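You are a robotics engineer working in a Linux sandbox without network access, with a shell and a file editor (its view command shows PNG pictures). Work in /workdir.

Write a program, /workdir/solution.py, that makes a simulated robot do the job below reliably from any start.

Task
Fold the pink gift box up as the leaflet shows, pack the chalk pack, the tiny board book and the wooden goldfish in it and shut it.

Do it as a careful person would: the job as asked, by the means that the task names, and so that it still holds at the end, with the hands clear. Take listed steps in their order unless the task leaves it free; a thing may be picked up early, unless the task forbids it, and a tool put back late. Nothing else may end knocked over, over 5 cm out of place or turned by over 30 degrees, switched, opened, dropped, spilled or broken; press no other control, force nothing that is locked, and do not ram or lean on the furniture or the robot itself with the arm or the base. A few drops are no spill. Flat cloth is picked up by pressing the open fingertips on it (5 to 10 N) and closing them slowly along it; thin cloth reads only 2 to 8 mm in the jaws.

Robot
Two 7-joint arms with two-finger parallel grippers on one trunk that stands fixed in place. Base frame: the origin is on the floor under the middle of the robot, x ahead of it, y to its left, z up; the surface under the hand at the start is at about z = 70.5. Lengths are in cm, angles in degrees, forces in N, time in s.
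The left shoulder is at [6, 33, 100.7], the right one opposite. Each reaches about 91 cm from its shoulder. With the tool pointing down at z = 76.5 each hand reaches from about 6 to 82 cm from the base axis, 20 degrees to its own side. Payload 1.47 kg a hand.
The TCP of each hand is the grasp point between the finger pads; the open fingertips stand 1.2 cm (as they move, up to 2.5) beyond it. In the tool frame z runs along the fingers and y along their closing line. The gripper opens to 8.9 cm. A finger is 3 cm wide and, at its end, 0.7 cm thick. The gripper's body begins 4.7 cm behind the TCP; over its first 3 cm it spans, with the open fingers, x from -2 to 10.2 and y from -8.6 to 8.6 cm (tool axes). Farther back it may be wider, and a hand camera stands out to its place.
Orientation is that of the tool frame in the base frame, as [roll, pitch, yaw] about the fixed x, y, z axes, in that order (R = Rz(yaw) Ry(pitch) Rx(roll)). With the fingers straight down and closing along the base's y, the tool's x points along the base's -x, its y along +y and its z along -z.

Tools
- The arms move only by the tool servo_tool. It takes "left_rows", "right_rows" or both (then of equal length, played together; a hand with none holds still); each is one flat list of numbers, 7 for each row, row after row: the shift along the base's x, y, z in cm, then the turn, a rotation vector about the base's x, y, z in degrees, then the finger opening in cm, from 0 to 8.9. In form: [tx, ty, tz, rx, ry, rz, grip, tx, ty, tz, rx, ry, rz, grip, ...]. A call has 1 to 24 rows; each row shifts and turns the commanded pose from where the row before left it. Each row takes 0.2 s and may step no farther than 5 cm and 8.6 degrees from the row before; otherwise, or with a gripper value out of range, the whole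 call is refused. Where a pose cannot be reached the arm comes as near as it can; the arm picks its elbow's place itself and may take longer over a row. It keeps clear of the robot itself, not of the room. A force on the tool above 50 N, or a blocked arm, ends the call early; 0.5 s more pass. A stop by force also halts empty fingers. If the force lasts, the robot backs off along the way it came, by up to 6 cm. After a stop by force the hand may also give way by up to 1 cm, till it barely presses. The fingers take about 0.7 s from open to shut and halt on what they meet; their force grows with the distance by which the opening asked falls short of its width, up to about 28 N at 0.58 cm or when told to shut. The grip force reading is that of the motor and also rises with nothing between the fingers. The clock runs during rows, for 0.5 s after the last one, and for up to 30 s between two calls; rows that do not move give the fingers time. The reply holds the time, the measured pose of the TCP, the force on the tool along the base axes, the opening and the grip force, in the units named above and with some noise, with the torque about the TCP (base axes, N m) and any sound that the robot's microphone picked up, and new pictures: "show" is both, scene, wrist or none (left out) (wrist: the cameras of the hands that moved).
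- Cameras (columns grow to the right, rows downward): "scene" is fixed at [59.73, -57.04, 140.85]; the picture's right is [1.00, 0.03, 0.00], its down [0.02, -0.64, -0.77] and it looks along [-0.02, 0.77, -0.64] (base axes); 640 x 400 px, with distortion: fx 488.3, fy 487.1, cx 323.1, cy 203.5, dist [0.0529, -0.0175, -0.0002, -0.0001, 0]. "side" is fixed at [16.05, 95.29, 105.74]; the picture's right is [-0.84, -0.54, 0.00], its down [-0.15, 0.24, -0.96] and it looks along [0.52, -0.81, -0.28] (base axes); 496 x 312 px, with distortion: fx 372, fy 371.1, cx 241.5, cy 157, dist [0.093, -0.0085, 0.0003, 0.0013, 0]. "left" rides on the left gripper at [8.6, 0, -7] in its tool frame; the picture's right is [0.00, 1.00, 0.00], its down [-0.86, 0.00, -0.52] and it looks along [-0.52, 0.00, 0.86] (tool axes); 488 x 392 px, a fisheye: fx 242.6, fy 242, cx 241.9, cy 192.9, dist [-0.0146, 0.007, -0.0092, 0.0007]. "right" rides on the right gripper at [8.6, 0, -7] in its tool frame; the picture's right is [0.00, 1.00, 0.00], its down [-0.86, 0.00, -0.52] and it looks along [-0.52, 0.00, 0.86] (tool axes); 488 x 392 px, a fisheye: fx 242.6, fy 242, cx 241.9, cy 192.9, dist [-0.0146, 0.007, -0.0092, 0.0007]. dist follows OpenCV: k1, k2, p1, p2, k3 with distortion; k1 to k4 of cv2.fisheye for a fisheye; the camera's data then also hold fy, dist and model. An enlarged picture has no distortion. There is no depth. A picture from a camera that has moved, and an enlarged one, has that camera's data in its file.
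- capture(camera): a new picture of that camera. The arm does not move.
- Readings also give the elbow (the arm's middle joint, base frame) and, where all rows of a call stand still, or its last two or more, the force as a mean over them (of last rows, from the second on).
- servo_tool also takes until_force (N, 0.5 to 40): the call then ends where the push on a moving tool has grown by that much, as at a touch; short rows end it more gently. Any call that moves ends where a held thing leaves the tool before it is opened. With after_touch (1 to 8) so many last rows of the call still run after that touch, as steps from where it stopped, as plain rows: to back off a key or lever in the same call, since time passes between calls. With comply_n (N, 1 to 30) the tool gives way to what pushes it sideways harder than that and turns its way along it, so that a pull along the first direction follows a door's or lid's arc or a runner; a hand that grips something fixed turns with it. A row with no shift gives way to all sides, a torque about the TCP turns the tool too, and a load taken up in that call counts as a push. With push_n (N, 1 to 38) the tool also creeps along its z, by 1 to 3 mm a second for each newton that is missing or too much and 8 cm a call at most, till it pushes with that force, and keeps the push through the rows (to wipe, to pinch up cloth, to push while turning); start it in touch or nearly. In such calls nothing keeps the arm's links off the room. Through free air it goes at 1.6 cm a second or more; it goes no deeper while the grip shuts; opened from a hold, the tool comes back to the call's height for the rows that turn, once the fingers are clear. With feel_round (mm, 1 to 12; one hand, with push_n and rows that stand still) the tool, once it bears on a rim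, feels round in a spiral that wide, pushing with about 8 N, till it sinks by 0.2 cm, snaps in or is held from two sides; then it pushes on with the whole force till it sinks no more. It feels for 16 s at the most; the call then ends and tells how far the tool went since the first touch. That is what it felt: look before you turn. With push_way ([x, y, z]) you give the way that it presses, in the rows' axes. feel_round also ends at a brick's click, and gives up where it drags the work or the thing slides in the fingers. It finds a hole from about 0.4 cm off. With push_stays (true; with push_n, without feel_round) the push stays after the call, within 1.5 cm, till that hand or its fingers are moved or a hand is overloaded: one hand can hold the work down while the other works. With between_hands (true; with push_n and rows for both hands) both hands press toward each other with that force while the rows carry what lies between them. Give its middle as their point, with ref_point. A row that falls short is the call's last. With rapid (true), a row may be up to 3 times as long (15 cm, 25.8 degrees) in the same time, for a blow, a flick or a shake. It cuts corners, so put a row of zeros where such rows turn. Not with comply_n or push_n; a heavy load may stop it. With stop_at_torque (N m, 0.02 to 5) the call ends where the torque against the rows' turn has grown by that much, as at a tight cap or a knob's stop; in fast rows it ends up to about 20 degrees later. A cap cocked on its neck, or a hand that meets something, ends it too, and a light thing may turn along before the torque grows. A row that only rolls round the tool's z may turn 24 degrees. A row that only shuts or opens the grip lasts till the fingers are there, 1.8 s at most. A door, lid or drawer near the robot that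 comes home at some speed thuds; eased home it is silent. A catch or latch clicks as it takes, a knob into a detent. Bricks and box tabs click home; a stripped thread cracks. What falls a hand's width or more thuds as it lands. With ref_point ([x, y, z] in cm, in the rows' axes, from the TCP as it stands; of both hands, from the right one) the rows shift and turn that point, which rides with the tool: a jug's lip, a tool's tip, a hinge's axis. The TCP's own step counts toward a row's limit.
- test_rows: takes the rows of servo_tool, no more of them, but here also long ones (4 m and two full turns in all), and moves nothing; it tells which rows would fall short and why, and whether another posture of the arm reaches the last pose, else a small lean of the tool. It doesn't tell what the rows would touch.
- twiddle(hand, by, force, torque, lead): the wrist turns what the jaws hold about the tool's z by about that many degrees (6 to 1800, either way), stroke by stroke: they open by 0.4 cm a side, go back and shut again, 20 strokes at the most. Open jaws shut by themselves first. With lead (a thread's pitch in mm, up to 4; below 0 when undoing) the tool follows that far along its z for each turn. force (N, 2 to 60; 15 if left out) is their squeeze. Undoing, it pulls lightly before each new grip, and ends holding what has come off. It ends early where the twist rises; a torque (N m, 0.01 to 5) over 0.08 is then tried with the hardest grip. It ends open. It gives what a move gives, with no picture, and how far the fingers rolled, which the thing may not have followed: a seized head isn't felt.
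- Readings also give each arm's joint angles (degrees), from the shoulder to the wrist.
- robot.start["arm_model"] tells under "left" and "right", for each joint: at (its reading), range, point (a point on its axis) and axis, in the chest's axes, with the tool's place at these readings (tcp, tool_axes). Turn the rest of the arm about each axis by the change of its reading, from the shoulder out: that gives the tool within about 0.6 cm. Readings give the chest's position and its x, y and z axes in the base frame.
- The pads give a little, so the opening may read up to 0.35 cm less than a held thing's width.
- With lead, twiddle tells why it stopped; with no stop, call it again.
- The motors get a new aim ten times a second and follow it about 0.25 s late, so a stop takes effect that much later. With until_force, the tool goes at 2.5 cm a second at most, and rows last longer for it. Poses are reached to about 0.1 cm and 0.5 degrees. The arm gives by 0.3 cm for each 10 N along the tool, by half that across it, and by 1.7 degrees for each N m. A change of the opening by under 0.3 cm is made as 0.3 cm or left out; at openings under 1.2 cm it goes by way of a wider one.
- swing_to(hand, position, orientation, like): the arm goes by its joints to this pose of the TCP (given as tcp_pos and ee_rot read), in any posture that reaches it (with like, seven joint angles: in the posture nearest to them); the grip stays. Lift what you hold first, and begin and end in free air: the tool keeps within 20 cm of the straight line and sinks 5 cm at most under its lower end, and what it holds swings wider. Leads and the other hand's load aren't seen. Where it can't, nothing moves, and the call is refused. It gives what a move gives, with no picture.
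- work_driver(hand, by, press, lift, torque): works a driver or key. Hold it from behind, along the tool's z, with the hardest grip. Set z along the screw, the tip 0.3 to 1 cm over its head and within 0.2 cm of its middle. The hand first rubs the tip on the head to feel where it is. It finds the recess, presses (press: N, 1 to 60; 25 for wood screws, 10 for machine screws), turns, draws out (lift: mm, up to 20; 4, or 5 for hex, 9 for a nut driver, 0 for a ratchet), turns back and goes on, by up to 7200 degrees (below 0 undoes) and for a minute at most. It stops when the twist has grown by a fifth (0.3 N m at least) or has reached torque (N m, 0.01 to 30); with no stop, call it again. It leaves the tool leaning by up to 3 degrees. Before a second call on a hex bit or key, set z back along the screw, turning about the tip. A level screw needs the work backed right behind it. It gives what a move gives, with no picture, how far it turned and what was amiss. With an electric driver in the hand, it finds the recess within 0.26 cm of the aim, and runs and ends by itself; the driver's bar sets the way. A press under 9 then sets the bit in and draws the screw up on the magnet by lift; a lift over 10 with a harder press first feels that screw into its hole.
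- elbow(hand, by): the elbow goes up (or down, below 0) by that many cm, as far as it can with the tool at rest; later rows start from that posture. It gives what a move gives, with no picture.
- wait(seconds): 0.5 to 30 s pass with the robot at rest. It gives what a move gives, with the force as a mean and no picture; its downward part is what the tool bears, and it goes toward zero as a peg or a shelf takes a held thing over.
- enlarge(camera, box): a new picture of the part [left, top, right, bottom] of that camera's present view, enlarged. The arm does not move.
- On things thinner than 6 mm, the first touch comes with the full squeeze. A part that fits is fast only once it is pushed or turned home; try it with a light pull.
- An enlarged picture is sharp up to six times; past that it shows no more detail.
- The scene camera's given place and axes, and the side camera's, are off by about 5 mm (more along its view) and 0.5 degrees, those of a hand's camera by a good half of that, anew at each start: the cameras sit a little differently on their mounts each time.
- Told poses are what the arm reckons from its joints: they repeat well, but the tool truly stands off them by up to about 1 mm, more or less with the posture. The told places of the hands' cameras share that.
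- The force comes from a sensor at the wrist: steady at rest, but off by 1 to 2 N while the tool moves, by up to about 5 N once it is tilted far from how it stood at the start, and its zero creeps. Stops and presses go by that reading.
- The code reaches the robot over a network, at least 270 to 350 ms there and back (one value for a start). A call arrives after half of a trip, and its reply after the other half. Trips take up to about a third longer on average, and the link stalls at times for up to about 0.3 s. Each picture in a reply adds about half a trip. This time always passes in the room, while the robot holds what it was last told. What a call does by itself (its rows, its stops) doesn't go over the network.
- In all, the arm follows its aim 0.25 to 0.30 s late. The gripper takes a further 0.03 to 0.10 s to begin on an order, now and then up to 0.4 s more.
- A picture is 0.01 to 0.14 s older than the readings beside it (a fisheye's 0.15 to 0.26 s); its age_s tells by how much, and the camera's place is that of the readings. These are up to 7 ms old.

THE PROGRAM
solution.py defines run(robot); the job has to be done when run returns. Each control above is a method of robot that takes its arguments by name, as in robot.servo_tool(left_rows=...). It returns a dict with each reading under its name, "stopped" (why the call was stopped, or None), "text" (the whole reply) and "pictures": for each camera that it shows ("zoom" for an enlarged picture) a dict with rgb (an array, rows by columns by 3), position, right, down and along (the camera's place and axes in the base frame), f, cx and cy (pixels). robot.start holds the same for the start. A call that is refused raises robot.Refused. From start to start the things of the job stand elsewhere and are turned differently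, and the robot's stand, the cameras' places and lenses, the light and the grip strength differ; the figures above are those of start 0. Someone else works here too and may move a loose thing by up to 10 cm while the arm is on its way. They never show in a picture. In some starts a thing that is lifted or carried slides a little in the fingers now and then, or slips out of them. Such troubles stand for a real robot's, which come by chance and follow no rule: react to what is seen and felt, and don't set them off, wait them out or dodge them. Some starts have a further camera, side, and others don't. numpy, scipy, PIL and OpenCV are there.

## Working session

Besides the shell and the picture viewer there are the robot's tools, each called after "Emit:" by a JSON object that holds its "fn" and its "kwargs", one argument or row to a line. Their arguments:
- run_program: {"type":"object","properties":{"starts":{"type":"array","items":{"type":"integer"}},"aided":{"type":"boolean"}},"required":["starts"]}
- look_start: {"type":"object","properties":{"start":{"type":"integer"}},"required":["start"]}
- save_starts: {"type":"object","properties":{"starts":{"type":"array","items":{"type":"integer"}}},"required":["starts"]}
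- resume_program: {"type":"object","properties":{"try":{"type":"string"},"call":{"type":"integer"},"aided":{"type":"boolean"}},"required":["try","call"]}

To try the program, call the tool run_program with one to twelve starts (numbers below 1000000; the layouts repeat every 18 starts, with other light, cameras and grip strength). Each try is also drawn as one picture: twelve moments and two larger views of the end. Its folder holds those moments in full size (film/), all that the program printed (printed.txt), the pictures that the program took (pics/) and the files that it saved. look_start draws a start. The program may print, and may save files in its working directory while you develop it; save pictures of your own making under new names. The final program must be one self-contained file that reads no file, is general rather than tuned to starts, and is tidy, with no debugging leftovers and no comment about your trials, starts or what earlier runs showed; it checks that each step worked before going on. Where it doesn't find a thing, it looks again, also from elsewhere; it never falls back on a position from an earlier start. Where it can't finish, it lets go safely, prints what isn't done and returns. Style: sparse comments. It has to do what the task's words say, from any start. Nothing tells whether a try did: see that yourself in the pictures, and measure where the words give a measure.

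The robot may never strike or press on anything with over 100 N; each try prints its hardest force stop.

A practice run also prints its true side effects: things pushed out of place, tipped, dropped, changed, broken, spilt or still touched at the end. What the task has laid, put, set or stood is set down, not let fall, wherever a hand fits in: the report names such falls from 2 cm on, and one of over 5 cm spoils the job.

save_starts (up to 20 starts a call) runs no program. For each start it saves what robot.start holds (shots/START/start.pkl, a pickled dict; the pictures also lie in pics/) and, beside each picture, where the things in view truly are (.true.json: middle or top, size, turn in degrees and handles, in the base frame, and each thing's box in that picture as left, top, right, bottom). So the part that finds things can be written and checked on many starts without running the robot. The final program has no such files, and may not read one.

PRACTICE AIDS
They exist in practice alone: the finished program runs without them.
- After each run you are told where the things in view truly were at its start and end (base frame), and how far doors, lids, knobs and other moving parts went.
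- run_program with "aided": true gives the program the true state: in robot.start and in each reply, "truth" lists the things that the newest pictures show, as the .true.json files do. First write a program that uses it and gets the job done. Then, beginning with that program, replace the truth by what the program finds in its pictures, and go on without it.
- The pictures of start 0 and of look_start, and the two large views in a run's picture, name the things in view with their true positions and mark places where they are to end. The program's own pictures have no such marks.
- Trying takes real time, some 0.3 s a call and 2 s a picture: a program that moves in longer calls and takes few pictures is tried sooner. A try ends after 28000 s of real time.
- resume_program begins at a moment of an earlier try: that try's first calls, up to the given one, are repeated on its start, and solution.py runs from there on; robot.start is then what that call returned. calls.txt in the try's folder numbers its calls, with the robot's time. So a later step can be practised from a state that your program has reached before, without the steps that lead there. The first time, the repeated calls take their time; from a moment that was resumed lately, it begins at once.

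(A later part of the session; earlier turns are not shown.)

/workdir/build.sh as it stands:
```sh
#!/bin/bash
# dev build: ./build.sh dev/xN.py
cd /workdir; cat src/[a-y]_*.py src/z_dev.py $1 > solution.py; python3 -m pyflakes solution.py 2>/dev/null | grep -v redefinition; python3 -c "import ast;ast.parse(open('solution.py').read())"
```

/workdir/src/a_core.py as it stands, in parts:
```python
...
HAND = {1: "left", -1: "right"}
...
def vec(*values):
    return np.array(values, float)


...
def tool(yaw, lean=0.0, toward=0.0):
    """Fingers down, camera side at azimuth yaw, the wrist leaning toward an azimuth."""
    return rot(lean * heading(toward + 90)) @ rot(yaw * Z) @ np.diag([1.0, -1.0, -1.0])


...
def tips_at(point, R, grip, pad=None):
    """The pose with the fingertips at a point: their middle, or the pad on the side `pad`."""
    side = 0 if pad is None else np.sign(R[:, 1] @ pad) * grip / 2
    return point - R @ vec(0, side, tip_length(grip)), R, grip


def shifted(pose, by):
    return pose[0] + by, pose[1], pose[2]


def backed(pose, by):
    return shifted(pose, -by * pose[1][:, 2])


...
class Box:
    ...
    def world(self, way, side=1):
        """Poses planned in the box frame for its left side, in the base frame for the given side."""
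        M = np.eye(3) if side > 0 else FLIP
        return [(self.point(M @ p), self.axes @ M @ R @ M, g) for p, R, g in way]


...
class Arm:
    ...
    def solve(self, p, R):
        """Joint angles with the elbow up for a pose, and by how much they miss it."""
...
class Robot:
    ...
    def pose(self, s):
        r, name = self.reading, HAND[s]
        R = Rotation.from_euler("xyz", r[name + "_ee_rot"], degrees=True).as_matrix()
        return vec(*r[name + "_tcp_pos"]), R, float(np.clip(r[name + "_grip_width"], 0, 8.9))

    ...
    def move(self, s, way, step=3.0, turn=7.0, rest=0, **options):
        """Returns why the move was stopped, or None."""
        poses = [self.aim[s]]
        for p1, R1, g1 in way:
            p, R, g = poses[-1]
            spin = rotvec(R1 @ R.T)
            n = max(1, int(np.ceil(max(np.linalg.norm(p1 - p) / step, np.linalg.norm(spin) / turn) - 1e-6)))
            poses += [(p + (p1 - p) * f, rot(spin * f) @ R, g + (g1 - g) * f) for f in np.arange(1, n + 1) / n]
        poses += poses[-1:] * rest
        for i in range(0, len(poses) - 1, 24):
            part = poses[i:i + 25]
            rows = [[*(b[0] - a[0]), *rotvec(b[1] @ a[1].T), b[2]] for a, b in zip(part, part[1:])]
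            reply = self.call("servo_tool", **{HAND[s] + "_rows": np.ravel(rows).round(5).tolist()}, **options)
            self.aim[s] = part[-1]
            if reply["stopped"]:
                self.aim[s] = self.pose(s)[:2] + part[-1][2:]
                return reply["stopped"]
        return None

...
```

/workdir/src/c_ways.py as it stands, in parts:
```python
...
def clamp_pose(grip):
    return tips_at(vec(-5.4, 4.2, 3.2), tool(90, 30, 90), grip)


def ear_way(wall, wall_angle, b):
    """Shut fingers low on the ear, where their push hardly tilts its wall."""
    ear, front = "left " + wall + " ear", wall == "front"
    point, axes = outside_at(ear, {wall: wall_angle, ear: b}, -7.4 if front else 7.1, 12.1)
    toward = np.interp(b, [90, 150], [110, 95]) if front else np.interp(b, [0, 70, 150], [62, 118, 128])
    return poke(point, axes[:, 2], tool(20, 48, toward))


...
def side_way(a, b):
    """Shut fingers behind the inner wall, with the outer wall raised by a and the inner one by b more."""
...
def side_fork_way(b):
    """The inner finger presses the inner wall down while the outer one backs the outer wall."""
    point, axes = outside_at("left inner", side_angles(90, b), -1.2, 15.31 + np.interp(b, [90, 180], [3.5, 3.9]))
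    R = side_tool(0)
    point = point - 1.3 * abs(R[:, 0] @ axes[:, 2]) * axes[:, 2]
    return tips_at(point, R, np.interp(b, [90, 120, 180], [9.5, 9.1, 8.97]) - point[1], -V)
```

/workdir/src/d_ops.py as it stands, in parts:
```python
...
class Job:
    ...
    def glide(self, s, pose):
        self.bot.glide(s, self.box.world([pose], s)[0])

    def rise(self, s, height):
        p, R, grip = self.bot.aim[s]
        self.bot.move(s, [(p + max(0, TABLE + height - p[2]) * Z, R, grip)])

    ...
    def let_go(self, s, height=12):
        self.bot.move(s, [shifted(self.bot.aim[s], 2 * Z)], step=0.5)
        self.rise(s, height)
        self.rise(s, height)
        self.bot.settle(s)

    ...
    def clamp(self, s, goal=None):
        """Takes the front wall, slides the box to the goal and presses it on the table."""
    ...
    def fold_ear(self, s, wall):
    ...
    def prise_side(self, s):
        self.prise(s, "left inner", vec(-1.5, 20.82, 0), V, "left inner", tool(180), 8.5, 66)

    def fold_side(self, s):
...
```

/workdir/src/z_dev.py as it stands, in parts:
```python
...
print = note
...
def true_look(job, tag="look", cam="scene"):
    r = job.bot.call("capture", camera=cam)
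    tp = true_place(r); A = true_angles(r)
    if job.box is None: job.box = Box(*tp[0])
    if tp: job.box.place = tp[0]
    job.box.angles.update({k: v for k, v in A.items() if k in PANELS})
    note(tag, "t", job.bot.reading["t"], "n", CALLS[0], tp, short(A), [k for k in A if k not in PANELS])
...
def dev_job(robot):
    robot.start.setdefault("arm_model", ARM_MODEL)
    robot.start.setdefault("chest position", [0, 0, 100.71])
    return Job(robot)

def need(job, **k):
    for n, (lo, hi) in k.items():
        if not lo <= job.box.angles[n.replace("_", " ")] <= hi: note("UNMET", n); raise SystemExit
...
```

```bash
cd /workdir && cat src/c_ways.py src/d_ops.py src/z_dev.py dev/x3.py dev/x5.py
```

```text
# ---------------------------------------------------------------- ways of the fingertips (box frame, left side)

FINGERTIPS = np.array([(x * a, y * b, z) for a in (1, -1) for b in (1, -1) for x, y, z in (
    (1.2, 0.65, 0), (1.48, 0.65, -0.12), (1.6, 0.65, -0.4), (0.7, 1.3, -1.0))])


def holder_pose(u, v, camera):
    """Shut fingers, leaning out to the side, that stand on the card at (u, v)."""
    return tips_at(vec(u, v - 0.5, CARD + 0.42), tool(camera, 40, 90), 0.0)


def poke(point, normal, R):
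    """Shut fingers that touch a face at this point."""
    return tips_at(point - normal * np.max(FINGERTIPS @ R.T @ normal), R, 0.0)


def pad_behind(edge, along, normal, R, grip, depth, outward):
    """The outer pad behind a panel's edge, with the fingertip `depth` past that edge."""
    if R[:, 2] @ normal < 0:
        return tips_at(edge + depth * R[:, 2], R, grip, outward)
    return tips_at(edge - depth * along - 1.3 * abs(R[:, 0] @ normal) * normal, R, grip, outward)


def front_way(a):
    edge, axes = outside_at("front", {"front": a}, -11.15, 3.5)
    R = rot(-np.interp(a, [0, 45, 90], [30, 15, 0]) * V) @ rot(-np.interp(a, [45, 100], [0, 15]) * U) @ tool(90)
    grip = np.interp(a, [60, 110], [5.5, 3.0])
    return pad_behind(edge, -axes[:, 0], axes[:, 2], R, grip, np.interp(a, [0, 45], [2.0, 1.3]), -U)


def back_lift_way(a, lid):
    """The outer pad under the flap's left edge; it turns to stay flat on that edge."""
    edge, _ = outside_at("flap", {"back": a, "lid": lid}, np.interp(a, [0, 62], [23.5, 24.5]), 7.2)
    R = rot(-34 * U) @ tool(180 - np.degrees(np.arctan2(sind(34) * sind(a + lid), cosd(a + lid))))
    return tips_at(edge + min(2.6, (edge[2] - 0.55) / cosd(34)) * R[:, 2], R, 4.0, U + V)


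def back_way(a, lid, u, lean=0.0):
    """Shut fingers behind the lid with their tips at u; short of upright their side meets the flap's edge."""
    edge, axes = outside_at("lid", {"back": a, "lid": lid}, 26.75, -2)
    R = tool(0, lean, 0)
    if a + lid + lean < 90:
        return tips_at(edge + R @ vec(1.6, 0, 27.15 - u), R, 0.0)
    return poke(edge - (26.75 - u) * axes[:, 0], axes[:, 2], R)


def clamp_pose(grip):
    return tips_at(vec(-5.4, 4.2, 3.2), tool(90, 30, 90), grip)


def ear_way(wall, wall_angle, b):
    """Shut fingers low on the ear, where their push hardly tilts its wall."""
    ear, front = "left " + wall + " ear", wall == "front"
    point, axes = outside_at(ear, {wall: wall_angle, ear: b}, -7.4 if front else 7.1, 12.1)
    toward = np.interp(b, [90, 150], [110, 95]) if front else np.interp(b, [0, 70, 150], [62, 118, 128])
    return poke(point, axes[:, 2], tool(20, 48, toward))


def side_tool(out, forward=15):
    return rot(-out * U) @ rot(-forward * V) @ tool(180)


def side_angles(a, b):
    top = max(min(b / 6, 15), b - 100)
    return {"left outer": a, "left top": top, "left inner": b - top}


def side_way(a, b):
    """Shut fingers behind the inner wall, with the outer wall raised by a and the inner one by b more."""
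    edge, axes = outside_at("left inner", side_angles(a, b), -1.5, 20.82)
    R = side_tool(np.interp(a + b, [70, 140], [36, 0]), np.interp(a + b, [50, 120], [0, 15]))
    if R[:, 2] @ axes[:, 2] < 0:
        back = edge + 1.33 * R[:, 1]
        return tips_at(back + min(2.4, (back[2] - 0.6) / -R[2, 2]) * R[:, 2], R, 0.0)
    return poke(edge - 1.8 * axes[:, 1], axes[:, 2], R)


def side_fork_way(b):
    """The inner finger presses the inner wall down while the outer one backs the outer wall."""
    point, axes = outside_at("left inner", side_angles(90, b), -1.2, 15.31 + np.interp(b, [90, 180], [3.5, 3.9]))
    R = side_tool(0)
    point = point - 1.3 * abs(R[:, 0] @ axes[:, 2]) * axes[:, 2]
    return tips_at(point, R, np.interp(b, [90, 120, 180], [9.5, 9.1, 8.97]) - point[1], -V)


# ---------------------------------------------------------------- the job

class Job:
    def __init__(self, robot):
        self.bot = Robot(robot)
        self.box = None

    def go(self, s, way, **options):
        return self.bot.move(s, self.box.world(way, s), **options)

    def glide(self, s, pose):
        self.bot.glide(s, self.box.world([pose], s)[0])

    def rise(self, s, height):
        p, R, grip = self.bot.aim[s]
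        self.bot.move(s, [(p + max(0, TABLE + height - p[2]) * Z, R, grip)])

    def drag(self, goal):
        bot, start = self.bot, self.box.place.copy()
        pose = tips_at(vec(0, 11.7, CARD), tool(90), 8.4)
        self.glide(1, shifted(pose, 10 * Z))
        self.go(1, [shifted(pose, 1.2 * Z)])
        self.go(1, [shifted(pose, -0.5 * Z)], step=0.3, until_force=4)
        push = dict(push_n=12, push_way=[0, 0, -1])
        bot.stay(1, 5, **push)
        sunk = (bot.aim[1][0] - self.box.world([pose])[0][0])[2] * Z
        way = [shifted(Box(*(start + (goal - start) * f)).world([pose])[0], sunk) for f in span(0, 1, 0.2)[1:]]
        bot.move(1, way, step=0.7, turn=2.5, rest=2, **push)
        self.let_go(1)
        self.box.place = goal

    def hold(self, s, u, v, camera, force=22):
        bot, pose = self.bot, holder_pose(u, v, camera)
        self.glide(s, shifted(pose, 9 * Z))
        self.go(s, [shifted(pose, 3 * Z)])
        bot.settle(s)
        self.go(s, [shifted(pose, 0.8 * Z)])
        self.go(s, [shifted(pose, -0.6 * Z)], step=0.3, until_force=4)
        slack = np.zeros(3)
        for rows in (10, 4, 4):
            bot.move(s, [shifted(bot.aim[s], slack)], rest=rows, push_n=force, push_way=[0, 0, -1], push_stays=True)
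            slack = bot.force(s) * [1, 1, 0] / 35
            note("hold", bot.force(s))
            if np.linalg.norm(slack) < 0.04:
                break

    def let_go(self, s, height=12):
        self.bot.move(s, [shifted(self.bot.aim[s], 2 * Z)], step=0.5)
        self.rise(s, height)
        self.rise(s, height)
        self.bot.settle(s)

    def table_under(self, s, pose):
        """Sets the fingertip of this pose on the table; returns how far that is from where it should be."""
        self.glide(s, shifted(pose, 8 * Z))
        self.go(s, [shifted(pose, 2.5 * Z)])
        self.bot.settle(s)
        self.go(s, [shifted(pose, 0.6 * Z)])
        self.go(s, [shifted(pose, -0.5 * Z)], step=0.15, until_force=2.5)
        off = self.bot.pose(s)[0][2] - TABLE - pose[0][2] - 0.03
        note("table", off)
        self.go(s, [shifted(pose, off * Z)], step=0.2)
        return off * Z

    def prise(self, s, panel, edge, outward, crease, R, force, top):
        """Lifts a flat edge by friction until its crease keeps a bend."""
        bot = self.bot

        def at(a, past):
            point, axes = outside_at(panel, {crease: a}, *(edge - past * outward)[:2])
            return shifted(poke(point, -outward, R), 0.65 * abs(R[:, 1] @ Z) * Z), -axes @ outward

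        off = self.table_under(s, at(0, -0.7)[0])
        self.go(s, [shifted(at(0, 0.3)[0], off)], step=0.2)
        mirror = self.box.axes @ (FLIP if s < 0 else np.eye(3))
        bot.stay(s, 6, push_n=force, push_way=(mirror @ at(0, 0)[1]).tolist())
        watch(self, s, "edge")
        bot.aim[s] = self.box.world([at(0, 0.3)[0]], s)[0]
        for a in np.linspace(0, top, 4)[:-1]:
            self.go(s, [at(a + top / 3 * f, 0.3)[0] for f in (0.5, 1)], step=0.3, push_n=force,
                    push_way=(mirror @ at(a + top / 6, 0)[1]).tolist())
            watch(self, s, "prise %d" % (a + top / 3))
            if np.linalg.norm(bot.force(s)) < 2:
                break
        self.go(s, [shifted(self.planned(s), 2.5 * outward)], step=0.5)
        bot.settle(s)

    def fold_front(self):
        self.glide(-1, shifted(front_way(0), vec(-3, 0, 8)))
        self.go(-1, [shifted(front_way(0), vec(-3, 0, 0))])
        self.go(-1, [front_way(a) for a in span(0, 45, 5)], step=0.6)
        watch(self, -1, "front 45")
        self.go(-1, [front_way(a) for a in span(45, 148, 6)], step=0.7, rest=2)
        watch(self, -1, "front")
        self.bot.call("wait", seconds=20)
        self.go(-1, [front_way(a) for a in span(148, 76, 6)], step=0.6)
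        self.rise(-1, 12)

    def prise_lid(self):
        self.prise(1, "left wing", vec(20.2, 10.2, 0), vec(0.948, 0.317, 0), "lid", tool(108.5), 8.5, 51)

    def lift_back(self):
        rest = self.box.angles["lid"]
        way = [back_lift_way(a, np.interp(a, [0, 15], [rest, rest + 20])) for a in np.r_[span(0, 15, 3), span(19, 63, 4)]]
        outside = shifted(way[0], 2.5 * V)
        self.glide(1, shifted(outside, 6 * Z))
        self.go(1, [shifted(outside, 1.5 * Z)])
        self.bot.settle(1)
        self.go(1, [outside, way[0]], step=0.5)
        watch(self, 1, "under")
        self.go(1, way[:6], step=0.8)
        watch(self, 1, "back 15")
        self.go(1, way[6:12], step=1.2)
        watch(self, 1, "back 40")
        self.go(1, way[12:], step=1.2, rest=2)
        watch(self, 1, "back 63")
        self.go(1, way[:5:-1], step=1.2)
        self.go(1, [shifted(way[6], 5 * V)])

    def planned(self, s):
        p, R, grip = self.bot.aim[s]
        M = np.eye(3) if s > 0 else FLIP
        return M @ self.box.axes.T @ (p - self.box.centre), M @ self.box.axes.T @ R @ M, grip

    def push_back(self, keys, dwell):
        way = [back_way(*key) for a, b in zip(keys, keys[1:]) for key in np.linspace(a, b, 12)]
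        self.glide(1, shifted(way[0], vec(3, 0, max(7, 24 - way[0][0][2]))))
        self.go(1, [shifted(way[0], 3 * U)])
        self.go(1, way, step=1.3, rest=2)
        watch(self, 1, "back")
        self.bot.call("wait", seconds=dwell)
        self.go(1, [pose for pose in way[::-1] if pose[0][0] < 9] + [shifted(way[0], 2 * U)], step=1.3)
        self.rise(1, 26)

    def fold_back(self):
        now, lid = self.box.angles["back"], self.box.angles["lid"]
        self.push_back([(now, lid, 23.0, 0), (60, lid + 15, 23.6, 0), (95, lid + 15, 24.4, 0), (128, lid + 15, 25.4, 0)], 5)

    def crease_back(self):
        now, lid = self.box.angles["back"], self.box.angles["lid"]
        self.push_back([(now, lid, 12, max(15, 112 - now - lid)), (100, lid, 12, 15), (143, lid, 11.6, 5)], 20)

    def clamp(self, s, goal=None):
        """Takes the front wall, slides the box to the goal and presses it on the table."""
        bot = self.bot
        self.glide(s, shifted(clamp_pose(3.5), 9 * Z))
        self.go(s, [shifted(clamp_pose(3.5), 5 * Z)])
        bot.settle(s)
        self.go(s, [clamp_pose(3.5)], step=1.5)
        self.go(s, [clamp_pose(g) for g in span(3.5, 1.4, 0.35)] + [clamp_pose(0.0)], rest=4)
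        watch(self, s, "clamp")
        if goal is not None:
            start = self.box.place
            bot.move(s, [Box(*(start + (goal - start) * f)).world([clamp_pose(0.0)], s)[0] for f in span(0, 1, 0.2)], step=1, turn=3)
            self.box.place = goal
        bot.stay(s, 8, push_n=11, push_way=[0, 0, -1], push_stays=True)
        watch(self, s, "clamped")

    def unclamp(self, s):
        self.bot.aim[s] = self.bot.pose(s)[:2] + (0.0,)
        self.bot.move(s, [self.bot.aim[s][:2] + (3.5,)], rest=3)
        self.let_go(s, 14)

    def fold_ear(self, s, wall):
        lean, now = self.box.angles[wall], self.box.angles[HAND[s] + " " + wall + " ear"]
        first = ear_way(wall, lean, now - 20)
        self.glide(s, shifted(backed(first, 7), 4 * Z))
        self.go(s, [backed(first, 7), first], step=1.5)
        self.go(s, [ear_way(wall, lean, b) for b in span(now - 20, 90, 8)], step=0.7)
        watch(self, s, wall + " ear")
        self.go(s, [ear_way(wall, lean, b) for b in span(90, 158, 8)], step=0.7, rest=2)
        watch(self, s, wall + " ear")
        self.bot.call("wait", seconds=10)
        self.go(s, [ear_way(wall, lean, b) for b in span(158, 70, 8)], step=0.7)
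        self.go(s, [backed(ear_way(wall, lean, 70), 8)], step=1.5)

    def prise_side(self, s):
        self.prise(s, "left inner", vec(-1.5, 20.82, 0), V, "left inner", tool(180), 8.5, 66)

    def fold_side(self, s):
        rest = self.box.angles[HAND[s] + " inner"] + self.box.angles[HAND[s] + " top"]
        outside = shifted(side_way(0, rest), 2.5 * V)
        self.glide(s, shifted(outside, 6 * Z))
        self.go(s, [shifted(outside, 1.5 * Z)])
        self.bot.settle(s)
        self.go(s, [outside], step=0.5)
        b = lambda a: np.interp(a, [0, 15], [rest, rest + 20])
        for lo, hi in ((0, 15), (15, 50), (50, 90)):
            self.go(s, [side_way(a, b(a)) for a in span(lo, hi, 4)], step=0.7)
            watch(self, s, "outer %d" % hi)
        self.go(s, [side_way(90, x) for x in span(b(90), 88, 5)], step=0.6)
        watch(self, s, "roll 88")
        last, fork = side_way(90, 88), side_fork_way(90)
        tip = fork[0] + fork[1] @ vec(0, fork[2] / 2, tip_length(fork[2]))
        self.go(s, [tips_at(tip, fork[1], g, -V) for g in span(0, fork[2], 0.4)], step=0.4)
        watch(self, s, "fork")
        for lo, hi in ((90, 120), (120, 150), (150, 180)):
            self.go(s, [side_fork_way(x) for x in span(lo, hi, 6)], step=0.5, rest=2)
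            watch(self, s, "fork %d" % hi)
        self.go(s, [side_fork_way(180)[:2] + (0.0,)], rest=5)
        watch(self, s, "pinch")
        self.go(s, [side_fork_way(180)[:2] + (3.0,)], rest=3)
        self.rise(s, 12)


import builtins, pickle
_LOG = open("log.txt", "w")
np.set_printoptions(precision=2, suppress=True, linewidth=200)
def note(*a): builtins.print(*a, file=_LOG, flush=True)
print = note
NAMES = {"front wall": "front", "back wall": "back", "tuck flap": "flap"}
def _name(t):
    n = t["name"][14:]
    n = NAMES.get(n, n).replace(" outer wall", " outer").replace(" inner wall", " inner").replace(" wall top", " top").replace("lid wing", "wing")
    return n
def true_angles(r): return {_name(t): t["now"] for t in r.get("truth", []) if "now" in t and "gift" in t["name"]}
def short(A): return " ".join("%s=%.0f" % ("".join(w[0] for w in k.split()) if " " in k else k, v) for k, v in sorted(A.items()) if abs(v) > .5)
def true_place(r):
    T = {t["name"]: t for t in r["truth"]}
    b = T.get("pink gift box")
    if b is None: return None
    yaw = wrap(b["yaw"] + 90); c = np.array(b["centre"][:2]); num = 0; den = 25.
    for n, p in (("front wall", (-5.4, 0)), ("back wall", (5.4, 0)), ("left outer wall", (0, 8.83)), ("right outer wall", (0, -8.83))):
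        t = T.get("pink gift box " + n)
        if t: w = np.dot(p, p); num += w * wrap(azimuth(np.array(t["pivot"][:2]) - c) - azimuth(p) - yaw); den += w
    return vec(*c, yaw + num / den), b["tilt"], b["centre"][2]
def true_look(job, tag="look", cam="scene"):
    r = job.bot.call("capture", camera=cam)
    tp = true_place(r); A = true_angles(r)
    if job.box is None: job.box = Box(*tp[0])
    if tp: job.box.place = tp[0]
    job.box.angles.update({k: v for k, v in A.items() if k in PANELS})
    note(tag, "t", job.bot.reading["t"], "n", CALLS[0], tp, short(A), [k for k in A if k not in PANELS])
WATCH = [True]
def watch(job, s, tag):
    bot = job.bot; M = job.box.axes.T
    txt = "  %-10s err %s %s F %s w %.2f" % (tag, M @ (bot.pose(s)[0] - bot.aim[s][0]), rotvec(bot.pose(s)[1] @ bot.aim[s][1].T).round(0), (M @ bot.force(s)).round(1), bot.pose(s)[2])
    if WATCH[0]:
        r = bot.call("capture", camera="scene")
        if r.get("truth"):
            tp = true_place(r)
            txt += " | " + short(true_angles(r)) + (" | d %s tilt %s" % ((tp[0] - job.box.place).round(1), tp[1]) if tp else "")
    note(txt, "n", CALLS[0])
CALLS = [0]
_call = Robot.call
def _logged(self, control, **a):
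    r = _call(self, control, **a); CALLS[0] += 1
    ex = [l for l in r["text"].split("\n") if l.strip() and not l.startswith(("left_", "right_", "t:", "chest", "left joints", "right joints", "stopped", "picture", "Picture", "stops so far"))]
    if control in ("capture", "enlarge"): ex = []
    if ex: note("   !", CALLS[0], [e[:160] for e in ex])
    if r.get("stopped") and "until_force" not in a: note("   stopped", CALLS[0], r["stopped"][:90])
    if r.get("stopped") and "limit" in r["stopped"]: raise SystemExit
    return r
Robot.call = _logged
ARM_MODEL = {'left': {'at': [104.75, -36.23, -76.07, 120.16, -36.75, 73.64, -136.34], 'range': [[-175.0, 175.0], [-116.0, 118.0], [-175.0, 175.0], [-3.0, 181.0], [-175.0, 175.0], [-95.0, 178.0], [-175.0, 175.0]], 'point': [[6.0, 33.0, 0.0], [6.0, 33.0, 0.0], [10.41, 49.75, 23.63], [15.08, 47.47, 24.38], [43.29, 26.89, 20.67], [43.29, 26.89, 20.67], [48.78, 21.64, 10.97]], 'axis': [[0.0, 0.0, -1.0], [0.9671, -0.2545, 0.0], [-0.1504, -0.5716, -0.8066], [0.432, 0.6959, -0.5737], [-0.6932, 0.6631, 0.2823], [0.6913, 0.7225, 0.0003], [0.0002, -0.0007, 1.0]], 'slides': [False, False, False, False, False, False, False], 'tcp': [48.78, 21.65, -4.01], 'tool_axes': [[-1.0, 0.0014, 0.0002], [0.0014, 1.0, 0.0007], [-0.0002, 0.0007, -1.0]]}, 'right': {'at': [64.6, -11.17, -35.09, 120.96, -6.9, 68.36, -147.44], 'range': [[-175.0, 175.0], [-116.0, 118.0], [-175.0, 175.0], [-3.0, 181.0], [-175.0, 175.0], [-95.0, 178.0], [-175.0, 175.0]], 'point': [[6.0, -33.0, 0.0], [6.0, -33.0, 0.0], [3.57, -38.13, 28.75], [8.1, -35.61, 29.58], [37.82, -17.73, 24.1], [37.82, -17.73, 24.1], [44.23, -13.64, 14.4]], 'axis': [[0.0, 0.0, 1.0], [-0.9033, 0.4289, 0.0], [-0.0831, -0.175, 0.9811], [-0.4972, 0.8604, 0.1114], [0.7833, 0.5004, -0.3688], [-0.5385, 0.8427,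 -0.0004], [0.0002, -0.0003, -1.0]], 'slides': [False, False, False, False, False, False, False], 'tcp': [44.23, -13.65, -0.58], 'tool_axes': [[-1.0, -0.0003, -0.0002], [-0.0003, 1.0, -0.0003], [0.0002, -0.0003, -1.0]]}}
def dev_job(robot):
    robot.start.setdefault("arm_model", ARM_MODEL)
    robot.start.setdefault("chest position", [0, 0, 100.71])
    return Job(robot)

def need(job, **k):
    for n, (lo, hi) in k.items():
        if not lo <= job.box.angles[n.replace("_", " ")] <= hi: note("UNMET", n); raise SystemExit
def guarded(f):
    def run(robot):
        try: f(robot)
        except SystemExit: pass
    return run
def run(robot):
    job = dev_job(robot); bot = job.bot
    true_look(job)
    bot.swing(1, job.box.world([tips_at(vec(0, 11, 25), tool(90), 8.9)])[0])
    bot.swing(-1, job.box.world([shifted(holder_pose(2.8, 22, 0), 22 * Z)], -1)[0])
    goal = vec(42.2, 22, 0)
    for i in range(4):
        d = goal - job.box.place
        if abs(d[0]) < 0.7 and abs(d[1]) < 1.5 and abs(d[2]) < 3: break
        job.drag(job.box.place + d * [1.1, 1.1, 1.3]); true_look(job)
    job.hold(1, 2.8, 1.5, 0); true_look(job)
    job.fold_front(); true_look(job, "FRONT"); note(bot.reading["right_joint angles"])
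    job.let_go(1, 18)
    job.glide(1, tips_at(vec(20, 10, 18), tool(108), 0))
    job.glide(-1, shifted(holder_pose(-1.2, 8, 180), 16 * Z))
    job.hold(-1, -1.2, 2, 180); true_look(job)
    job.prise_lid(); job.rise(1, 8); true_look(job, "PRISED")
    job.lift_back(); job.rise(1, 26); true_look(job, "BACKLIFT")
    job.let_go(-1, 12)
    job.hold(-1, 0, 14.2, 180); true_look(job)
    job.fold_back(); true_look(job, "BACK")
@guarded
def run(robot):
    job = dev_job(robot); bot = job.bot
    true_look(job)
    job.let_go(-1, 16)
    job.glide(1, tips_at(vec(-2, 22, 24), tool(20), 0))
    job.clamp(-1, vec(50, 24, -15)); true_look(job, "CLAMP")
    job.fold_ear(1, "back"); job.rise(1, 16); true_look(job, "BEAR")
    job.fold_ear(1, "front"); job.rise(1, 16); true_look(job, "FEAR"); need(job, left_front_ear=(70, 110), left_back_ear=(70, 110))
    job.prise_side(1); job.rise(1, 8); true_look(job, "PRISED"); need(job, left_inner=(22, 50))
    job.fold_side(1); true_look(job, "SIDE")
```

```bash
cd /workdir; cat chk.py | head -120; ls v | tail -30; ls dev; ls runs | tail -5; cat runs/027*/log.txt
```

```text
import sys,glob
exec(open('src/a_core.py').read()); exec(open('src/c_ways.py').read())
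def blk(x0,x1,y0,y1,z0,z1,d=.35):
    g=np.array(np.meshgrid(span(x0,x1,d),span(y0,y1,d),span(z0,z1,d))).reshape(3,-1).T
    m=(g==[x0,y0,z0]).any(1)|(g==[x1,y1,z1]).any(1); return g[m]
def quad(a,b,c,d,n=10):
    s,t=np.meshgrid(np.linspace(0,1,n),np.linspace(0,1,n)); s=s.reshape(-1,1);t=t.reshape(-1,1)
    return (1-s)*(1-t)*np.array(a)+s*(1-t)*np.array(b)+s*t*np.array(c)+(1-s)*t*np.array(d)
def hand(g):
    t=tip_length(g); h=g/2; P={}
    pl=blk(-1.6,1.6,h,h+.65,t-4.1,t,.3); pl=pl[~((abs(pl[:,0])>1.45)&(pl[:,2]>t-.15))]
    f=np.r_[pl,blk(-.8,.8,h+.65,h+1.33,t-4.1,t-.9)]
    P['f+']=f; P['f-']=f*[1,-1,1]
    yk=h+5.1-1.0*(g/8.9)**1.5; zk=-4.4-2.6*(g/8.9)**1.7
    L=np.r_[tuple(np.r_[quad((x,h+.1,t-4.1),(x,h+1.5,t-4.2),(x*.6,yk,zk),(x,.8,-4.7)),quad((x*.6,yk,zk),(x*.6,yk,zk-1),(x*.6,4.8,-9.5),(x*.6,4.8,-4.7),7)] for x in(-1.4,1.4))]
    P['link']=np.r_[L,L*[1,-1,1]]
    B=blk(-1,1,-1,1,0,1,.08); P['body']=np.c_[B[:,0]*(2.2+1.5*np.minimum(1,B[:,2]*1.3)),B[:,1]*(5-B[:,2]),-4.7-10.3*B[:,2]]
    P['blackbox']=blk(-5.7,-3.3,-1.7,1.7,-12,-8,.5)
    P['cam']=np.r_[tuple(quad((9,y,-6.3),(10.4,y,-8.7),(8.4,y,-10),(7,y,-7.7),6) for y in np.linspace(-2,2,7))+(quad((3.3,-.7,-12.3),(3.3,.7,-12.3),(7.7,.7,-9),(7.7,-.7,-9),8),)]
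    a,z=np.meshgrid(np.arange(0,360,12),np.arange(-29,-15,1.)); P['wrist']=np.c_[4.5*cosd(a.ravel()),4.5*sind(a.ravel()),z.ravel()]
    return P
def hand_pts(pose): return {k:pose[0]+v@pose[1].T for k,v in hand(pose[2]).items()}
def dist(pts,name,ang):
    R,t=panel_frame(name,ang); q=(pts-t)@R; O=np.array(PANELS[name][3],float); A=O;Bq=np.roll(O,-1,0); e=Bq-A
    d=q[:,None,:2]-A; s=np.clip((d*e).sum(2)/(e*e).sum(1),0,1); dd=np.linalg.norm(d-s[...,None]*e,axis=2).min(1)
    cr=((A[:,1]>q[:,None,1])!=(Bq[:,1]>q[:,None,1]))&(q[:,None,0]<e[:,0]*(q[:,None,1]-A[:,1])/(e[:,1]+1e-12)+A[:,0])
    dd[cr.sum(1)%2==1]=0
    return np.hypot(dd,np.maximum(abs(q[:,2])-CARD/2,0)).min()
def mirror(p): return (FLIP@p[0],FLIP@p[1]@FLIP,p[2])
from scipy.spatial import cKDTree
def check(tag,steps,other=None,work=(),lim=1.0,edge=-6.5,owork=('floor',)):
    out={}
    def put(k,d,i):
        if k not in out or d<out[k][0]: out[k]=(d,i)
    O=hand_pts(other) if other is not None else {}
    T=cKDTree(np.concatenate(list(O.values()))) if O else None
    for i,pose,ang in steps:
        H=hand_pts(pose)
        for k,p in H.items():
            for n in PANELS:
                if not(k[0]=='f' and n in work): put(k+'/'+n,dist(p,n,ang),i)
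            on=p[:,0]>edge
            if on.any(): put(k+'/table',p[on,2].min(),i)
            if T: put('HANDS',T.query(p)[0].min()-2,i)
        for k,p in O.items():
            for n in PANELS:
                if not(k[0]=='f' and n in owork): put('other '+k+'/'+n,dist(p,n,ang),i)
    print(tag,'| hands %.1f@%s'%(out['HANDS'][0]+2,out['HANDS'][1]) if O else '','|','; '.join('%s %.1f@%s'%(k,d,i) for k,(d,i) in sorted(out.items(),key=lambda kv:kv[1][0]) if d<lim and k!='HANDS'))
blank.jpg
grip.jpg
lay.jpg
leaf.jpg
rect.jpg
sheet_left_0.jpg
sheet_left_1.jpg
sheet_right_0.jpg
sheet_right_1.jpg
sheet_scene_0.jpg
sheet_scene_1.jpg
e1.py
e2.py
e3.py
e4.py
e5.py
e6.py
e7.py
lib.py
x1.py
x2.py
x3.py
x4.py
x5.py
023_start2
024_start2
025_start2
026_start2
027_start2
look t 299.4 n 1 (array([42.4 , 22.  ,  0.66]), 0, 70.6) back=86 flap=2 front=81 lid=18 rbe=-1 rfe=-1 []
  clamp      err [0.02 0.04 0.03] [-0. -0.  0.] F [ 0.1 -0.5 -0.9] w 0.28 | back=84 flap=2 front=90 lfe=-1 lid=17 rbe=-1 rfe=-1 | d [ 0.  -0.4 -0. ] tilt 0 n 13
  clamped    err [0.08 0.24 0.  ] [ 0.  0. -0.] F [-1.  -4.3  9.7] w 0.28 | back=81 flap=1 front=90 lfe=-1 lid=17 rbe=-1 rfe=-1 | d [ 0.  -0.2  0. ] tilt 0 n 16
CLAMP t 331.9 n 17 (array([ 50.  ,  23.8 , -14.96]), 0, 70.6) back=81 flap=1 front=90 lfe=-1 lid=17 rbe=-1 rfe=-1 []
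   ! 18 ['left hand out of reach, approached as far as the arm can: row 9 (row 9: the arm is stretched; short by 3.3 cm and 5.0 degrees)']
  back ear   err [-2.85 -0.06  1.45] [ 3. -1.  4.] F [ 0.3  0.3 -0.2] w 0.00 | back=83 front=90 lfe=-1 lt=1 rfe=-1 ro=1 | d [ 0.   0.1 -0.2] tilt 0 n 21
  back ear   err [-2.9  -0.09  1.46] [ 3. -1.  4.] F [0.3 1.4 0.2] w 0.00 | back=83 front=90 lfe=-1 lt=1 lid=-1 rfe=-1 ro=1 | d [ 0.   0.1 -0.2] tilt 0 n 23
BEAR t 366.5 n 28 (array([ 50.  ,  23.9 , -15.09]), 0, 70.7) back=83 front=90 lfe=-2 lid=-1 rbe=-1 rfe=-1 ro=1 []
  front ear  err [-2.9  -0.11  1.46] [ 3. -1.  4.] F [ 0.3  2.  -0.3] w 0.00 | back=83 front=90 lfe=61 lt=1 rbe=-1 rfe=-1 ro=1 | d [ 0.  -0.1 -0.3] tilt 0 n 32
  front ear  err [-2.59  1.93  1.64] [ 6. -3.  4.] F [ 3.9 26.6 -5.1] w 0.00 | back=82 front=90 lfe=96 lt=1 rbe=-1 rfe=-1 ro=1 | d [-0.2 -0.9  1.2] tilt 0 n 34
FEAR t 396.6 n 39 (array([ 50.2 ,  23.5 , -15.38]), 0, 70.7) back=81 front=90 lfe=56 lid=-1 rbe=-1 rfe=-1 ro=1 []
UNMET left_front_ear
```

```bash
cd /workdir && cat opt.py o1.py c1.py; ls runs/027*; ls runs/027*/film
```

```text
exec(open('chk.py').read())
from scipy.ndimage import distance_transform_edt, map_coordinates
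import itertools, functools
G=0.25; LO=vec(-24,-30,-1); N=(200,240,150)
def field(ang,skip=(),other=None):
    g=np.ones(N,bool)
    def put(p):
        i=np.round((p-LO)/G).astype(int); i=i[((i>=0)&(i<N)).all(1)]; g[tuple(i.T)]=False
    for n in PANELS:
        if n in skip: continue
        R,t=panel_frame(n,ang); O=np.array(PANELS[n][3],float)
        m=np.zeros((600,600),np.uint8); cv2.fillPoly(m,[np.round((O+30)*10).astype(np.int32)],1)
        y,x=np.nonzero(m); put(t+np.c_[x/10-30,y/10-30,0*x]@R.T)
    if other is not None:
        for p in hand_pts(other).values(): put(p)
    return distance_transform_edt(g).astype(np.float32)*G-0.14
@functools.lru_cache(None)
def parts(g):
    P=hand(g); f=np.r_[P['f+'],P['f-']]; t=tip_length(g)
    return f[f[:,2]<t-2.5][::5], np.concatenate([v[::3] for k,v in P.items() if k[0]!='f'])
def clear(pose,fields):
    f,b=parts(round(pose[2],1)); p=pose[0]+b@pose[1].T
    i=np.clip(np.round((p-LO)/G).astype(int),0,np.array(N)-1)
    return min(min(F[tuple(i.T)].min() for F in fields),p[:,2].min()-0.3)
exec(open('opt.py').read())
S=[{'front':84,'back':88,'lid':21},{'front':74,'back':74,'lid':8}]
F=[field(s) for s in S]
print('holder')
for u,v in((-1.2,4),(-1.5,5.5),(-2,5.5)):
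  for L,T in((40,90),(42,100),(42,108),(45,100),(48,100)):
    R=tool(T+90,L,T); p=tips_at(vec(u,v-.5,.7),R,0.)
    print((u,v,L,T),'%.1f'%clear(mirror(p),F),'%.1f'%min(clear(mirror(backed(p,d)),F) for d in(2,4,6,8,11)),end=' | ')
  print()
hold=mirror(tips_at(vec(-1.5,5,.7),tool(190,42,100),0.))
for wall,bs in(('back',(-15,15,45,75,105,130,155)),('front',(-15,15,45,75,105,130,155))):
  ear='left '+wall+' ear'
  for b in bs:
    ex={'left back ear':88} if wall=='front' else {}
    F=[field({**s,ear:b,**ex},other=hold) for s in S]
    pt,ax=outside_at(ear,{wall:82,ear:b},-6.7 if wall=='front' else 6.7,12.1); res=[]
    for yaw,L,T in itertools.product(range(-60,150,15),range(10,56,8),range(20,200,15)):
        R=tool(yaw,L,T)
        if R[:,2]@ax[:,2]<0.12: continue
        res.append((round(float(clear(poke(pt,ax[:,2],R),F)),1),yaw,L,T))
    res.sort(reverse=True); best={}
    for r in res: best.setdefault(r[1],r)
    print(wall,b,' '.join('%d:%.1f(%d,%d)'%(y,r[0],r[2],r[3]) for y,r in sorted(best.items()) if r[0]>.5))
exec(open('chk.py').read())
C=mirror(clamp_pose(.28))
for w,l in ((78,12),(87,19)):
  A={'front':90,'back':w,'lid':l}; ow=('floor','front')
  check('bear',[(a,ear_way('back',w,a),{**A,'left back ear':a}) for a in range(-15,156,17)],C,['left back ear'],owork=ow)
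  A['left back ear']=88
  check('fear',[(a,ear_way('front',90,a),{**A,'left front ear':a}) for a in range(-15,156,17)],C,['left front ear'],owork=ow)
  A['left front ear']=88
  check('slift',[((a,b),side_way(a,b),{**A,**side_angles(a,b)}) for a,b in((0,30),(0,40),(10,50),(25,50),(40,50),(60,50),(90,50),(90,70),(90,88))],C,['left inner'],owork=ow)
  check('fork',[(a,side_fork_way(a),{**A,**side_angles(90,a)}) for a in range(90,181,15)],C,['left inner','left outer','left top','left front ear','left back ear'],owork=ow)
A.update(side_angles(90,180)); check('clamp2',[(g,clamp_pose(g),A) for g in(0.28,3)],None,['floor','front'])
calls.txt
film
film.png
log.txt
pics
printed.txt
solution.py
00_218s.png
01_245s.png
02_259s.png
03_299s.png
04_300s.png
05_326s.png
06_332s.png
07_344s.png
08_349s.png
09_375s.png
10_379s.png
11_397s.png
```

View /workdir/start0/pics/000_scene.png

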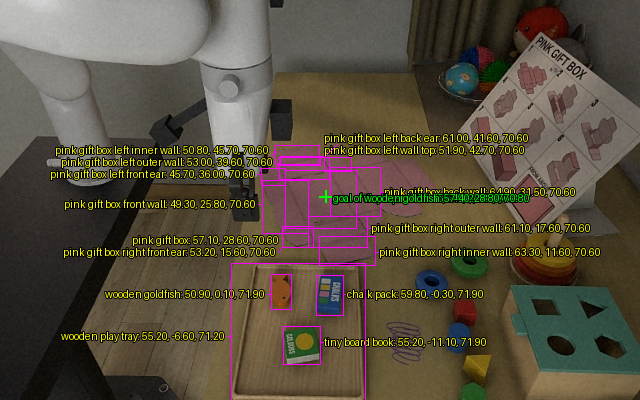

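```bash
cd /workdir && python3 - <<'E'
import re
p='src/a_core.py'; s=open(p).read()
s=s.replace('''            if reply["stopped"]:
                self.aim[s] = self.pose(s)[:2] + part[-1][2:]
                return reply["stopped"]
''','''            short = "out of reach" if "out of reach" in reply["text"] else None
            if reply["stopped"] or short:
                self.aim[s] = self.pose(s)[:2] + part[-1][2:]
                return reply["stopped"] or short
''')
open(p,'w').write(s)
E
cat > r1.py <<'E'
exec(open('src/a_core.py').read()); exec(open('src/c_ways.py').read())
import pickle
st=pickle.load(open('shots/2/start.pkl','rb'))
A={s:Arm(st,n) for s,n in HAND.items()}
def miss(s,way,place):
    out=[]
    for p,R,g in Box(*place).world(way,s):
        q,m=A[s].solve(p,R); out.append(m)
    return max(out)
ways={'bear':[shifted(backed(ear_way('back',83,-20),7),4*Z)]+[ear_way('back',83,b) for b in(-20,30,90,158)],
'fear':[shifted(backed(ear_way('front',90,-20),7),4*Z)]+[ear_way('front',90,b) for b in(-20,30,90,158)],
'side':[side_way(0,30),side_way(50,50),side_way(90,50),side_fork_way(180)],
'clamp':[shifted(clamp_pose(3.5),9*Z),clamp_pose(0)]}
if __name__=='__main__':
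  for s in (1,-1):
    for x in (42,48,54):
      for y in (22,12,0):
        print(s,x,y,' | '.join('%d:'%ph+''.join(k[0].upper() if miss(s,w,(x,y,ph))<.1 else '.' for k,w in ways.items()) for ph in (-30,-15,0,15,30,45)))
E
time python3 r1.py
```

```text
1 42 22 -30:.FSC | -15:BFSC | 0:BFSC | 15:BF.C | 30:B..C | 45:B..C
1 42 12 -30:BFSC | -15:BFSC | 0:BF.C | 15:B..C | 30:B..C | 45:B...
1 42 0 -30:.FSC | -15:BF.C | 0:BF.C | 15:B..C | 30:B... | 45:...C
1 48 22 -30:.FSC | -15:.FSC | 0:BFSC | 15:BF.C | 30:B..C | 45:B..C
1 48 12 -30:.FSC | -15:BFSC | 0:BF.C | 15:BF.C | 30:B..C | 45:B...
1 48 0 -30:.F.C | -15:BF.C | 0:BF.C | 15:BF.C | 30:B..C | 45:B.SC
1 54 22 -30:.FSC | -15:.FSC | 0:.FSC | 15:BF.C | 30:BF.C | 45:B..C
1 54 12 -30:.FSC | -15:.F.C | 0:BF.C | 15:BF.C | 30:BF.C | 45:B..C
1 54 0 -30:.F.C | -15:.F.C | 0:BF.C | 15:BF.C | 30:BF.C | 45:B.SC
-1 42 22 -30:B.SC | -15:BFSC | 0:BFSC | 15:BF.C | 30:.F.C | 45:.F.C
-1 42 12 -30:B.SC | -15:BF.C | 0:BF.C | 15:BF.C | 30:.F.C | 45:.F.C
-1 42 0 -30:B... | -15:B..C | 0:BF.C | 15:BF.C | 30:.FSC | 45:.FSC
-1 48 22 -30:B.SC | -15:BFSC | 0:BFSC | 15:.F.C | 30:.F.C | 45:.F.C
-1 48 12 -30:B.SC | -15:BF.C | 0:BF.C | 15:.F.C | 30:.F.C | 45:.FSC
-1 48 0 -30:B..C | -15:BF.C | 0:BF.C | 15:BF.C | 30:.F.C | 45:.FSC
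-1 54 22 -30:BFSC | -15:BFSC | 0:BFSC | 15:.F.C | 30:.F.C | 45:.F.C
-1 54 12 -30:BFSC | -15:BFSC | 0:BF.C | 15:.F.C | 30:.F.C | 45:.F.C
-1 54 0 -30:BF.C | -15:BF.C | 0:BF.C | 15:.F.C | 30:.F.C | 45:.F.C
real	0m10.756s
user	0m10.799s
sys	0m0.072s
```

```bash
cd /workdir && cat > dev/x5.py <<'E'
@guarded
def run(robot):
    job = dev_job(robot); bot = job.bot
    true_look(job)
    job.let_go(-1, 16)
    job.glide(1, tips_at(vec(-2, 22, 24), tool(20), 0))
    job.clamp(-1, vec(43, 23, -5)); true_look(job, "CLAMP")
    job.fold_ear(1, "back"); job.rise(1, 16); true_look(job, "BEAR")
    job.fold_ear(1, "front"); job.rise(1, 16); true_look(job, "FEAR"); need(job, left_front_ear=(70, 110), left_back_ear=(70, 110))
    job.prise_side(1); job.rise(1, 8); true_look(job, "PRISED"); need(job, left_inner=(22, 50))
    job.fold_side(1); true_look(job, "SIDE")
E
./build.sh dev/x5.py
```

```text
(no output)
```

Emit:
{"fn": "resume_program", "kwargs": {
  "try": "026_start2",
  "call": 129,
  "aided": true
}}

```text
start 2: the program ran to its end; ended at 397 s after 39 calls; force stops 0; side effects: gift box front is still touched; picture: runs/028_start2/film.png
truly, at the start (base frame, cm): pink gift box middle [50.4, 26.2, 70.6], turned -85.0 degrees; chalk pack middle [53.6, -12.2, 71.9], turned -98.0 degrees; pink gift box inside top [50.8, 26.3, 70.8], turned -85.0 degrees; tiny board book middle [48.6, -22.7, 71.9], turned -81.0 degrees; wooden goldfish middle [44.8, -11.4, 71.9], turned -85.0 degrees; pink gift box right outer wall middle [51.3, 14.5, 70.6], turned to -0.0 degrees (shut 90.0, open 0.0); pink gift box front wall middle [42.1, 25.6, 70.6], turned to 0.0 degrees (shut 90.0, open 0.0); pink gift box right front ear middle [43.1, 14.7, 70.6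], turned to -0.0 degrees (shut 90.0, open 0.0); pink gift box right wall top middle [51.6, 11.3, 70.6], turned to 0.0 degrees (shut 90.0, open 0.0); pink gift box back wall middle [58.7, 26.9, 70.6], turned to -0.0 degrees (shut 90.0, open 0.0); pink gift box right back ear middle [59.4, 16.0, 70.6], turned to 0.0 degrees (shut 90.0, open 0.0); pink gift box right inner wall middle [51.8, 8.1, 70.6], turned to 0.0 degrees (shut 90.0, open 0.0); wooden play tray middle [48.8, -18.2, 71.2], turned -93.0 degrees; pink gift box left outer wall middle [49.4, 37.9, 70.6], turned to -0.0 degrees (shut 90.0, open 0.0); pink gift box left front ear middle [41.4, 36.4, 70.6], turned to -0.0 degrees (shut 90.0, open 0.0); pink gift box left back ear middle [57.6, 37.7, 70.6], turned to 0.0 degrees (shut 90.0, open 0.0)
truly, at the end (base frame, cm): pink gift box middle [43.2, 22.8, 70.7], turned -95.0 degrees; chalk pack middle [53.6, -12.2, 71.9], turned -98.0 degrees; pink gift box inside top [43.6, 22.8, 70.8], turned -95.0 degrees; tiny board book middle [48.6, -22.7, 71.9], turned -81.0 degrees; wooden goldfish middle [44.8, -11.4, 71.9], turned -85.0 degrees; pink gift box front wall middle [37.8, 23.3, 73.5], turned to 89.6 degrees (shut 90.0, open 0.0); pink gift box right front ear middle [36.8, 12.5, 73.4], turned to -1.1 degrees (shut 90.0, open 0.0); pink gift box right outer wall middle [42.2, 11.1, 70.7], turned to 0.0 degrees (shut 90.0, open 0.0); pink gift box right wall top middle [41.9, 7.9, 70.7], turned to 0.1 degrees (shut 90.0, open 0.0); pink gift box back wall middle [49.3, 22.3, 73.5], turned to 74.9 degrees (shut 90.0, open 0.0); pink gift box right back ear middle [48.4, 11.5, 73.3], turned to -1.2 degrees (shut 90.0, open 0.0); pink gift box left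 front ear middle [40.9, 31.4, 73.4], turned to 92.8 degrees (shut 90.0, open 0.0); pink gift box lid middle [49.9, 22.3, 81.5], turned to 17.3 degrees (shut 90.0, open 0.0); pink gift box right lid wing middle [49.0, 12.5, 81.6], turned to 0.0 degrees (shut 90.0, open 0.0); pink gift box left lid wing middle [50.7, 32.0, 81.6], turned to 0.0 degrees (shut 90.0, open 0.0); pink gift box right inner wall middle [41.7, 4.7, 70.7], turned to 0.0 degrees (shut 90.0, open 0.0)
truly, parts that move: pink gift box right outer wall turns from 90 (shut) to 0 (open) degrees: -0 at the start, -0 to -0 on the way, 0 at the end; pink gift box front wall turns from 90 (shut) to 0 (open) degrees: 0 at the start, 0 to 90.1 on the way, 89.6 at the end; pink gift box right front ear turns from 90 (shut) to 0 (open) degrees: -0 at the start, -1.2 to -0 on the way, -1.1 at the end; pink gift box right wall top turns from 90 (shut) to 0 (open) degrees: 0 at the start, 0 to 0.1 on the way, 0.1 at the end; pink gift box back wall turns from 90 (shut) to 0 (open) degrees: -0 at the start, -0 to 85.9 on the way, 74.9 at the end; pink gift box right back ear turns from 90 (shut) to 0 (open) degrees: 0 at the start, -1.2 to 0 on the way, -1.2 at the end; pink gift box right inner wall turns from 90 (shut) to 0 (open) degrees: 0 at the start, 0 to 0 on the way, 0 at the end; pink gift box left outer wall turns from 90 (shut) to 0 (open) degrees: -0 at the start, -0 to -0 on the way, 0 at the end
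```

```bash
cd /workdir && ./lg
```

```text
== runs/028_start2
look t 299.4 n 1 (array([42.4 , 22.  ,  0.66]), 0, 70.6) back=86 flap=2 front=81 lid=18 rbe=-1 rfe=-1 []
  clamp      err [0.02 0.04 0.03] [-0. -0.  0.] F [ 0.1 -0.5 -0.9] w 0.28 | back=84 flap=2 front=90 lfe=-1 lid=17 rbe=-1 rfe=-1 | d [ 0.  -0.4 -0. ] tilt 0 n 13
  clamped    err [0.12 0.19 0.01] [ 0. -0.  0.] F [-2.4 -3.9 10. ] w 0.32 | back=83 flap=2 front=90 lfe=-1 lid=17 rbe=-1 rfe=-1 | d [ 0.1 -0.2  0.3] tilt 0 n 16
CLAMP t 330.8 n 17 (array([43.1, 22.8, -4.7]), 0, 70.7) back=83 flap=2 front=90 lfe=-1 lid=17 rbe=-1 rfe=-1 []
  back ear   err [-0.11 -0.05 -0.01] [ 0. -0. -0.] F [0.6 1.1 0.1] w 0.00 | front=90 lbe=90 lfe=-1 lid=17 rfe=-1 | d [ 0.1  0.  -0.1] tilt 0 n 21
  back ear   err [-0.07 -0.02 -0.04] [-0. -0.  0.] F [-0.3  0.6  0.3] w 0.00 | back=75 front=90 lbe=149 lfe=-1 lid=17 rfe=-1 | d [ 0.1  0.  -0.5] tilt 0 n 23
BEAR t 366.0 n 28 (array([43.2, 22.8, -5.2]), 0, 70.7) back=75 front=90 lfe=-1 lid=17 rbe=-1 rfe=-1 []
  front ear  err [-0.03 -0.02 -0.11] [0. 0. 0.] F [-0.2  1.5 -0.2] w 0.00 | back=75 front=90 lbe=88 lfe=88 rfe=-1 | d [ 0.1  0.  -0.2] tilt 0 n 32
  front ear  err [ 0.04 -0.08 -0.09] [-0. -0. -0.] F [ 0.9  1.  -0.2] w 0.00 | back=75 front=90 lbe=88 lfe=156 rfe=-1 | d [0.  0.  0.2] tilt 0 n 34
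FEAR t 396.0 n 39 (array([43.2, 22.8, -4.7]), 0, 70.7) back=75 front=90 lfe=93 lid=17 rbe=-1 rfe=-1 []
UNMET left_back_ear
```

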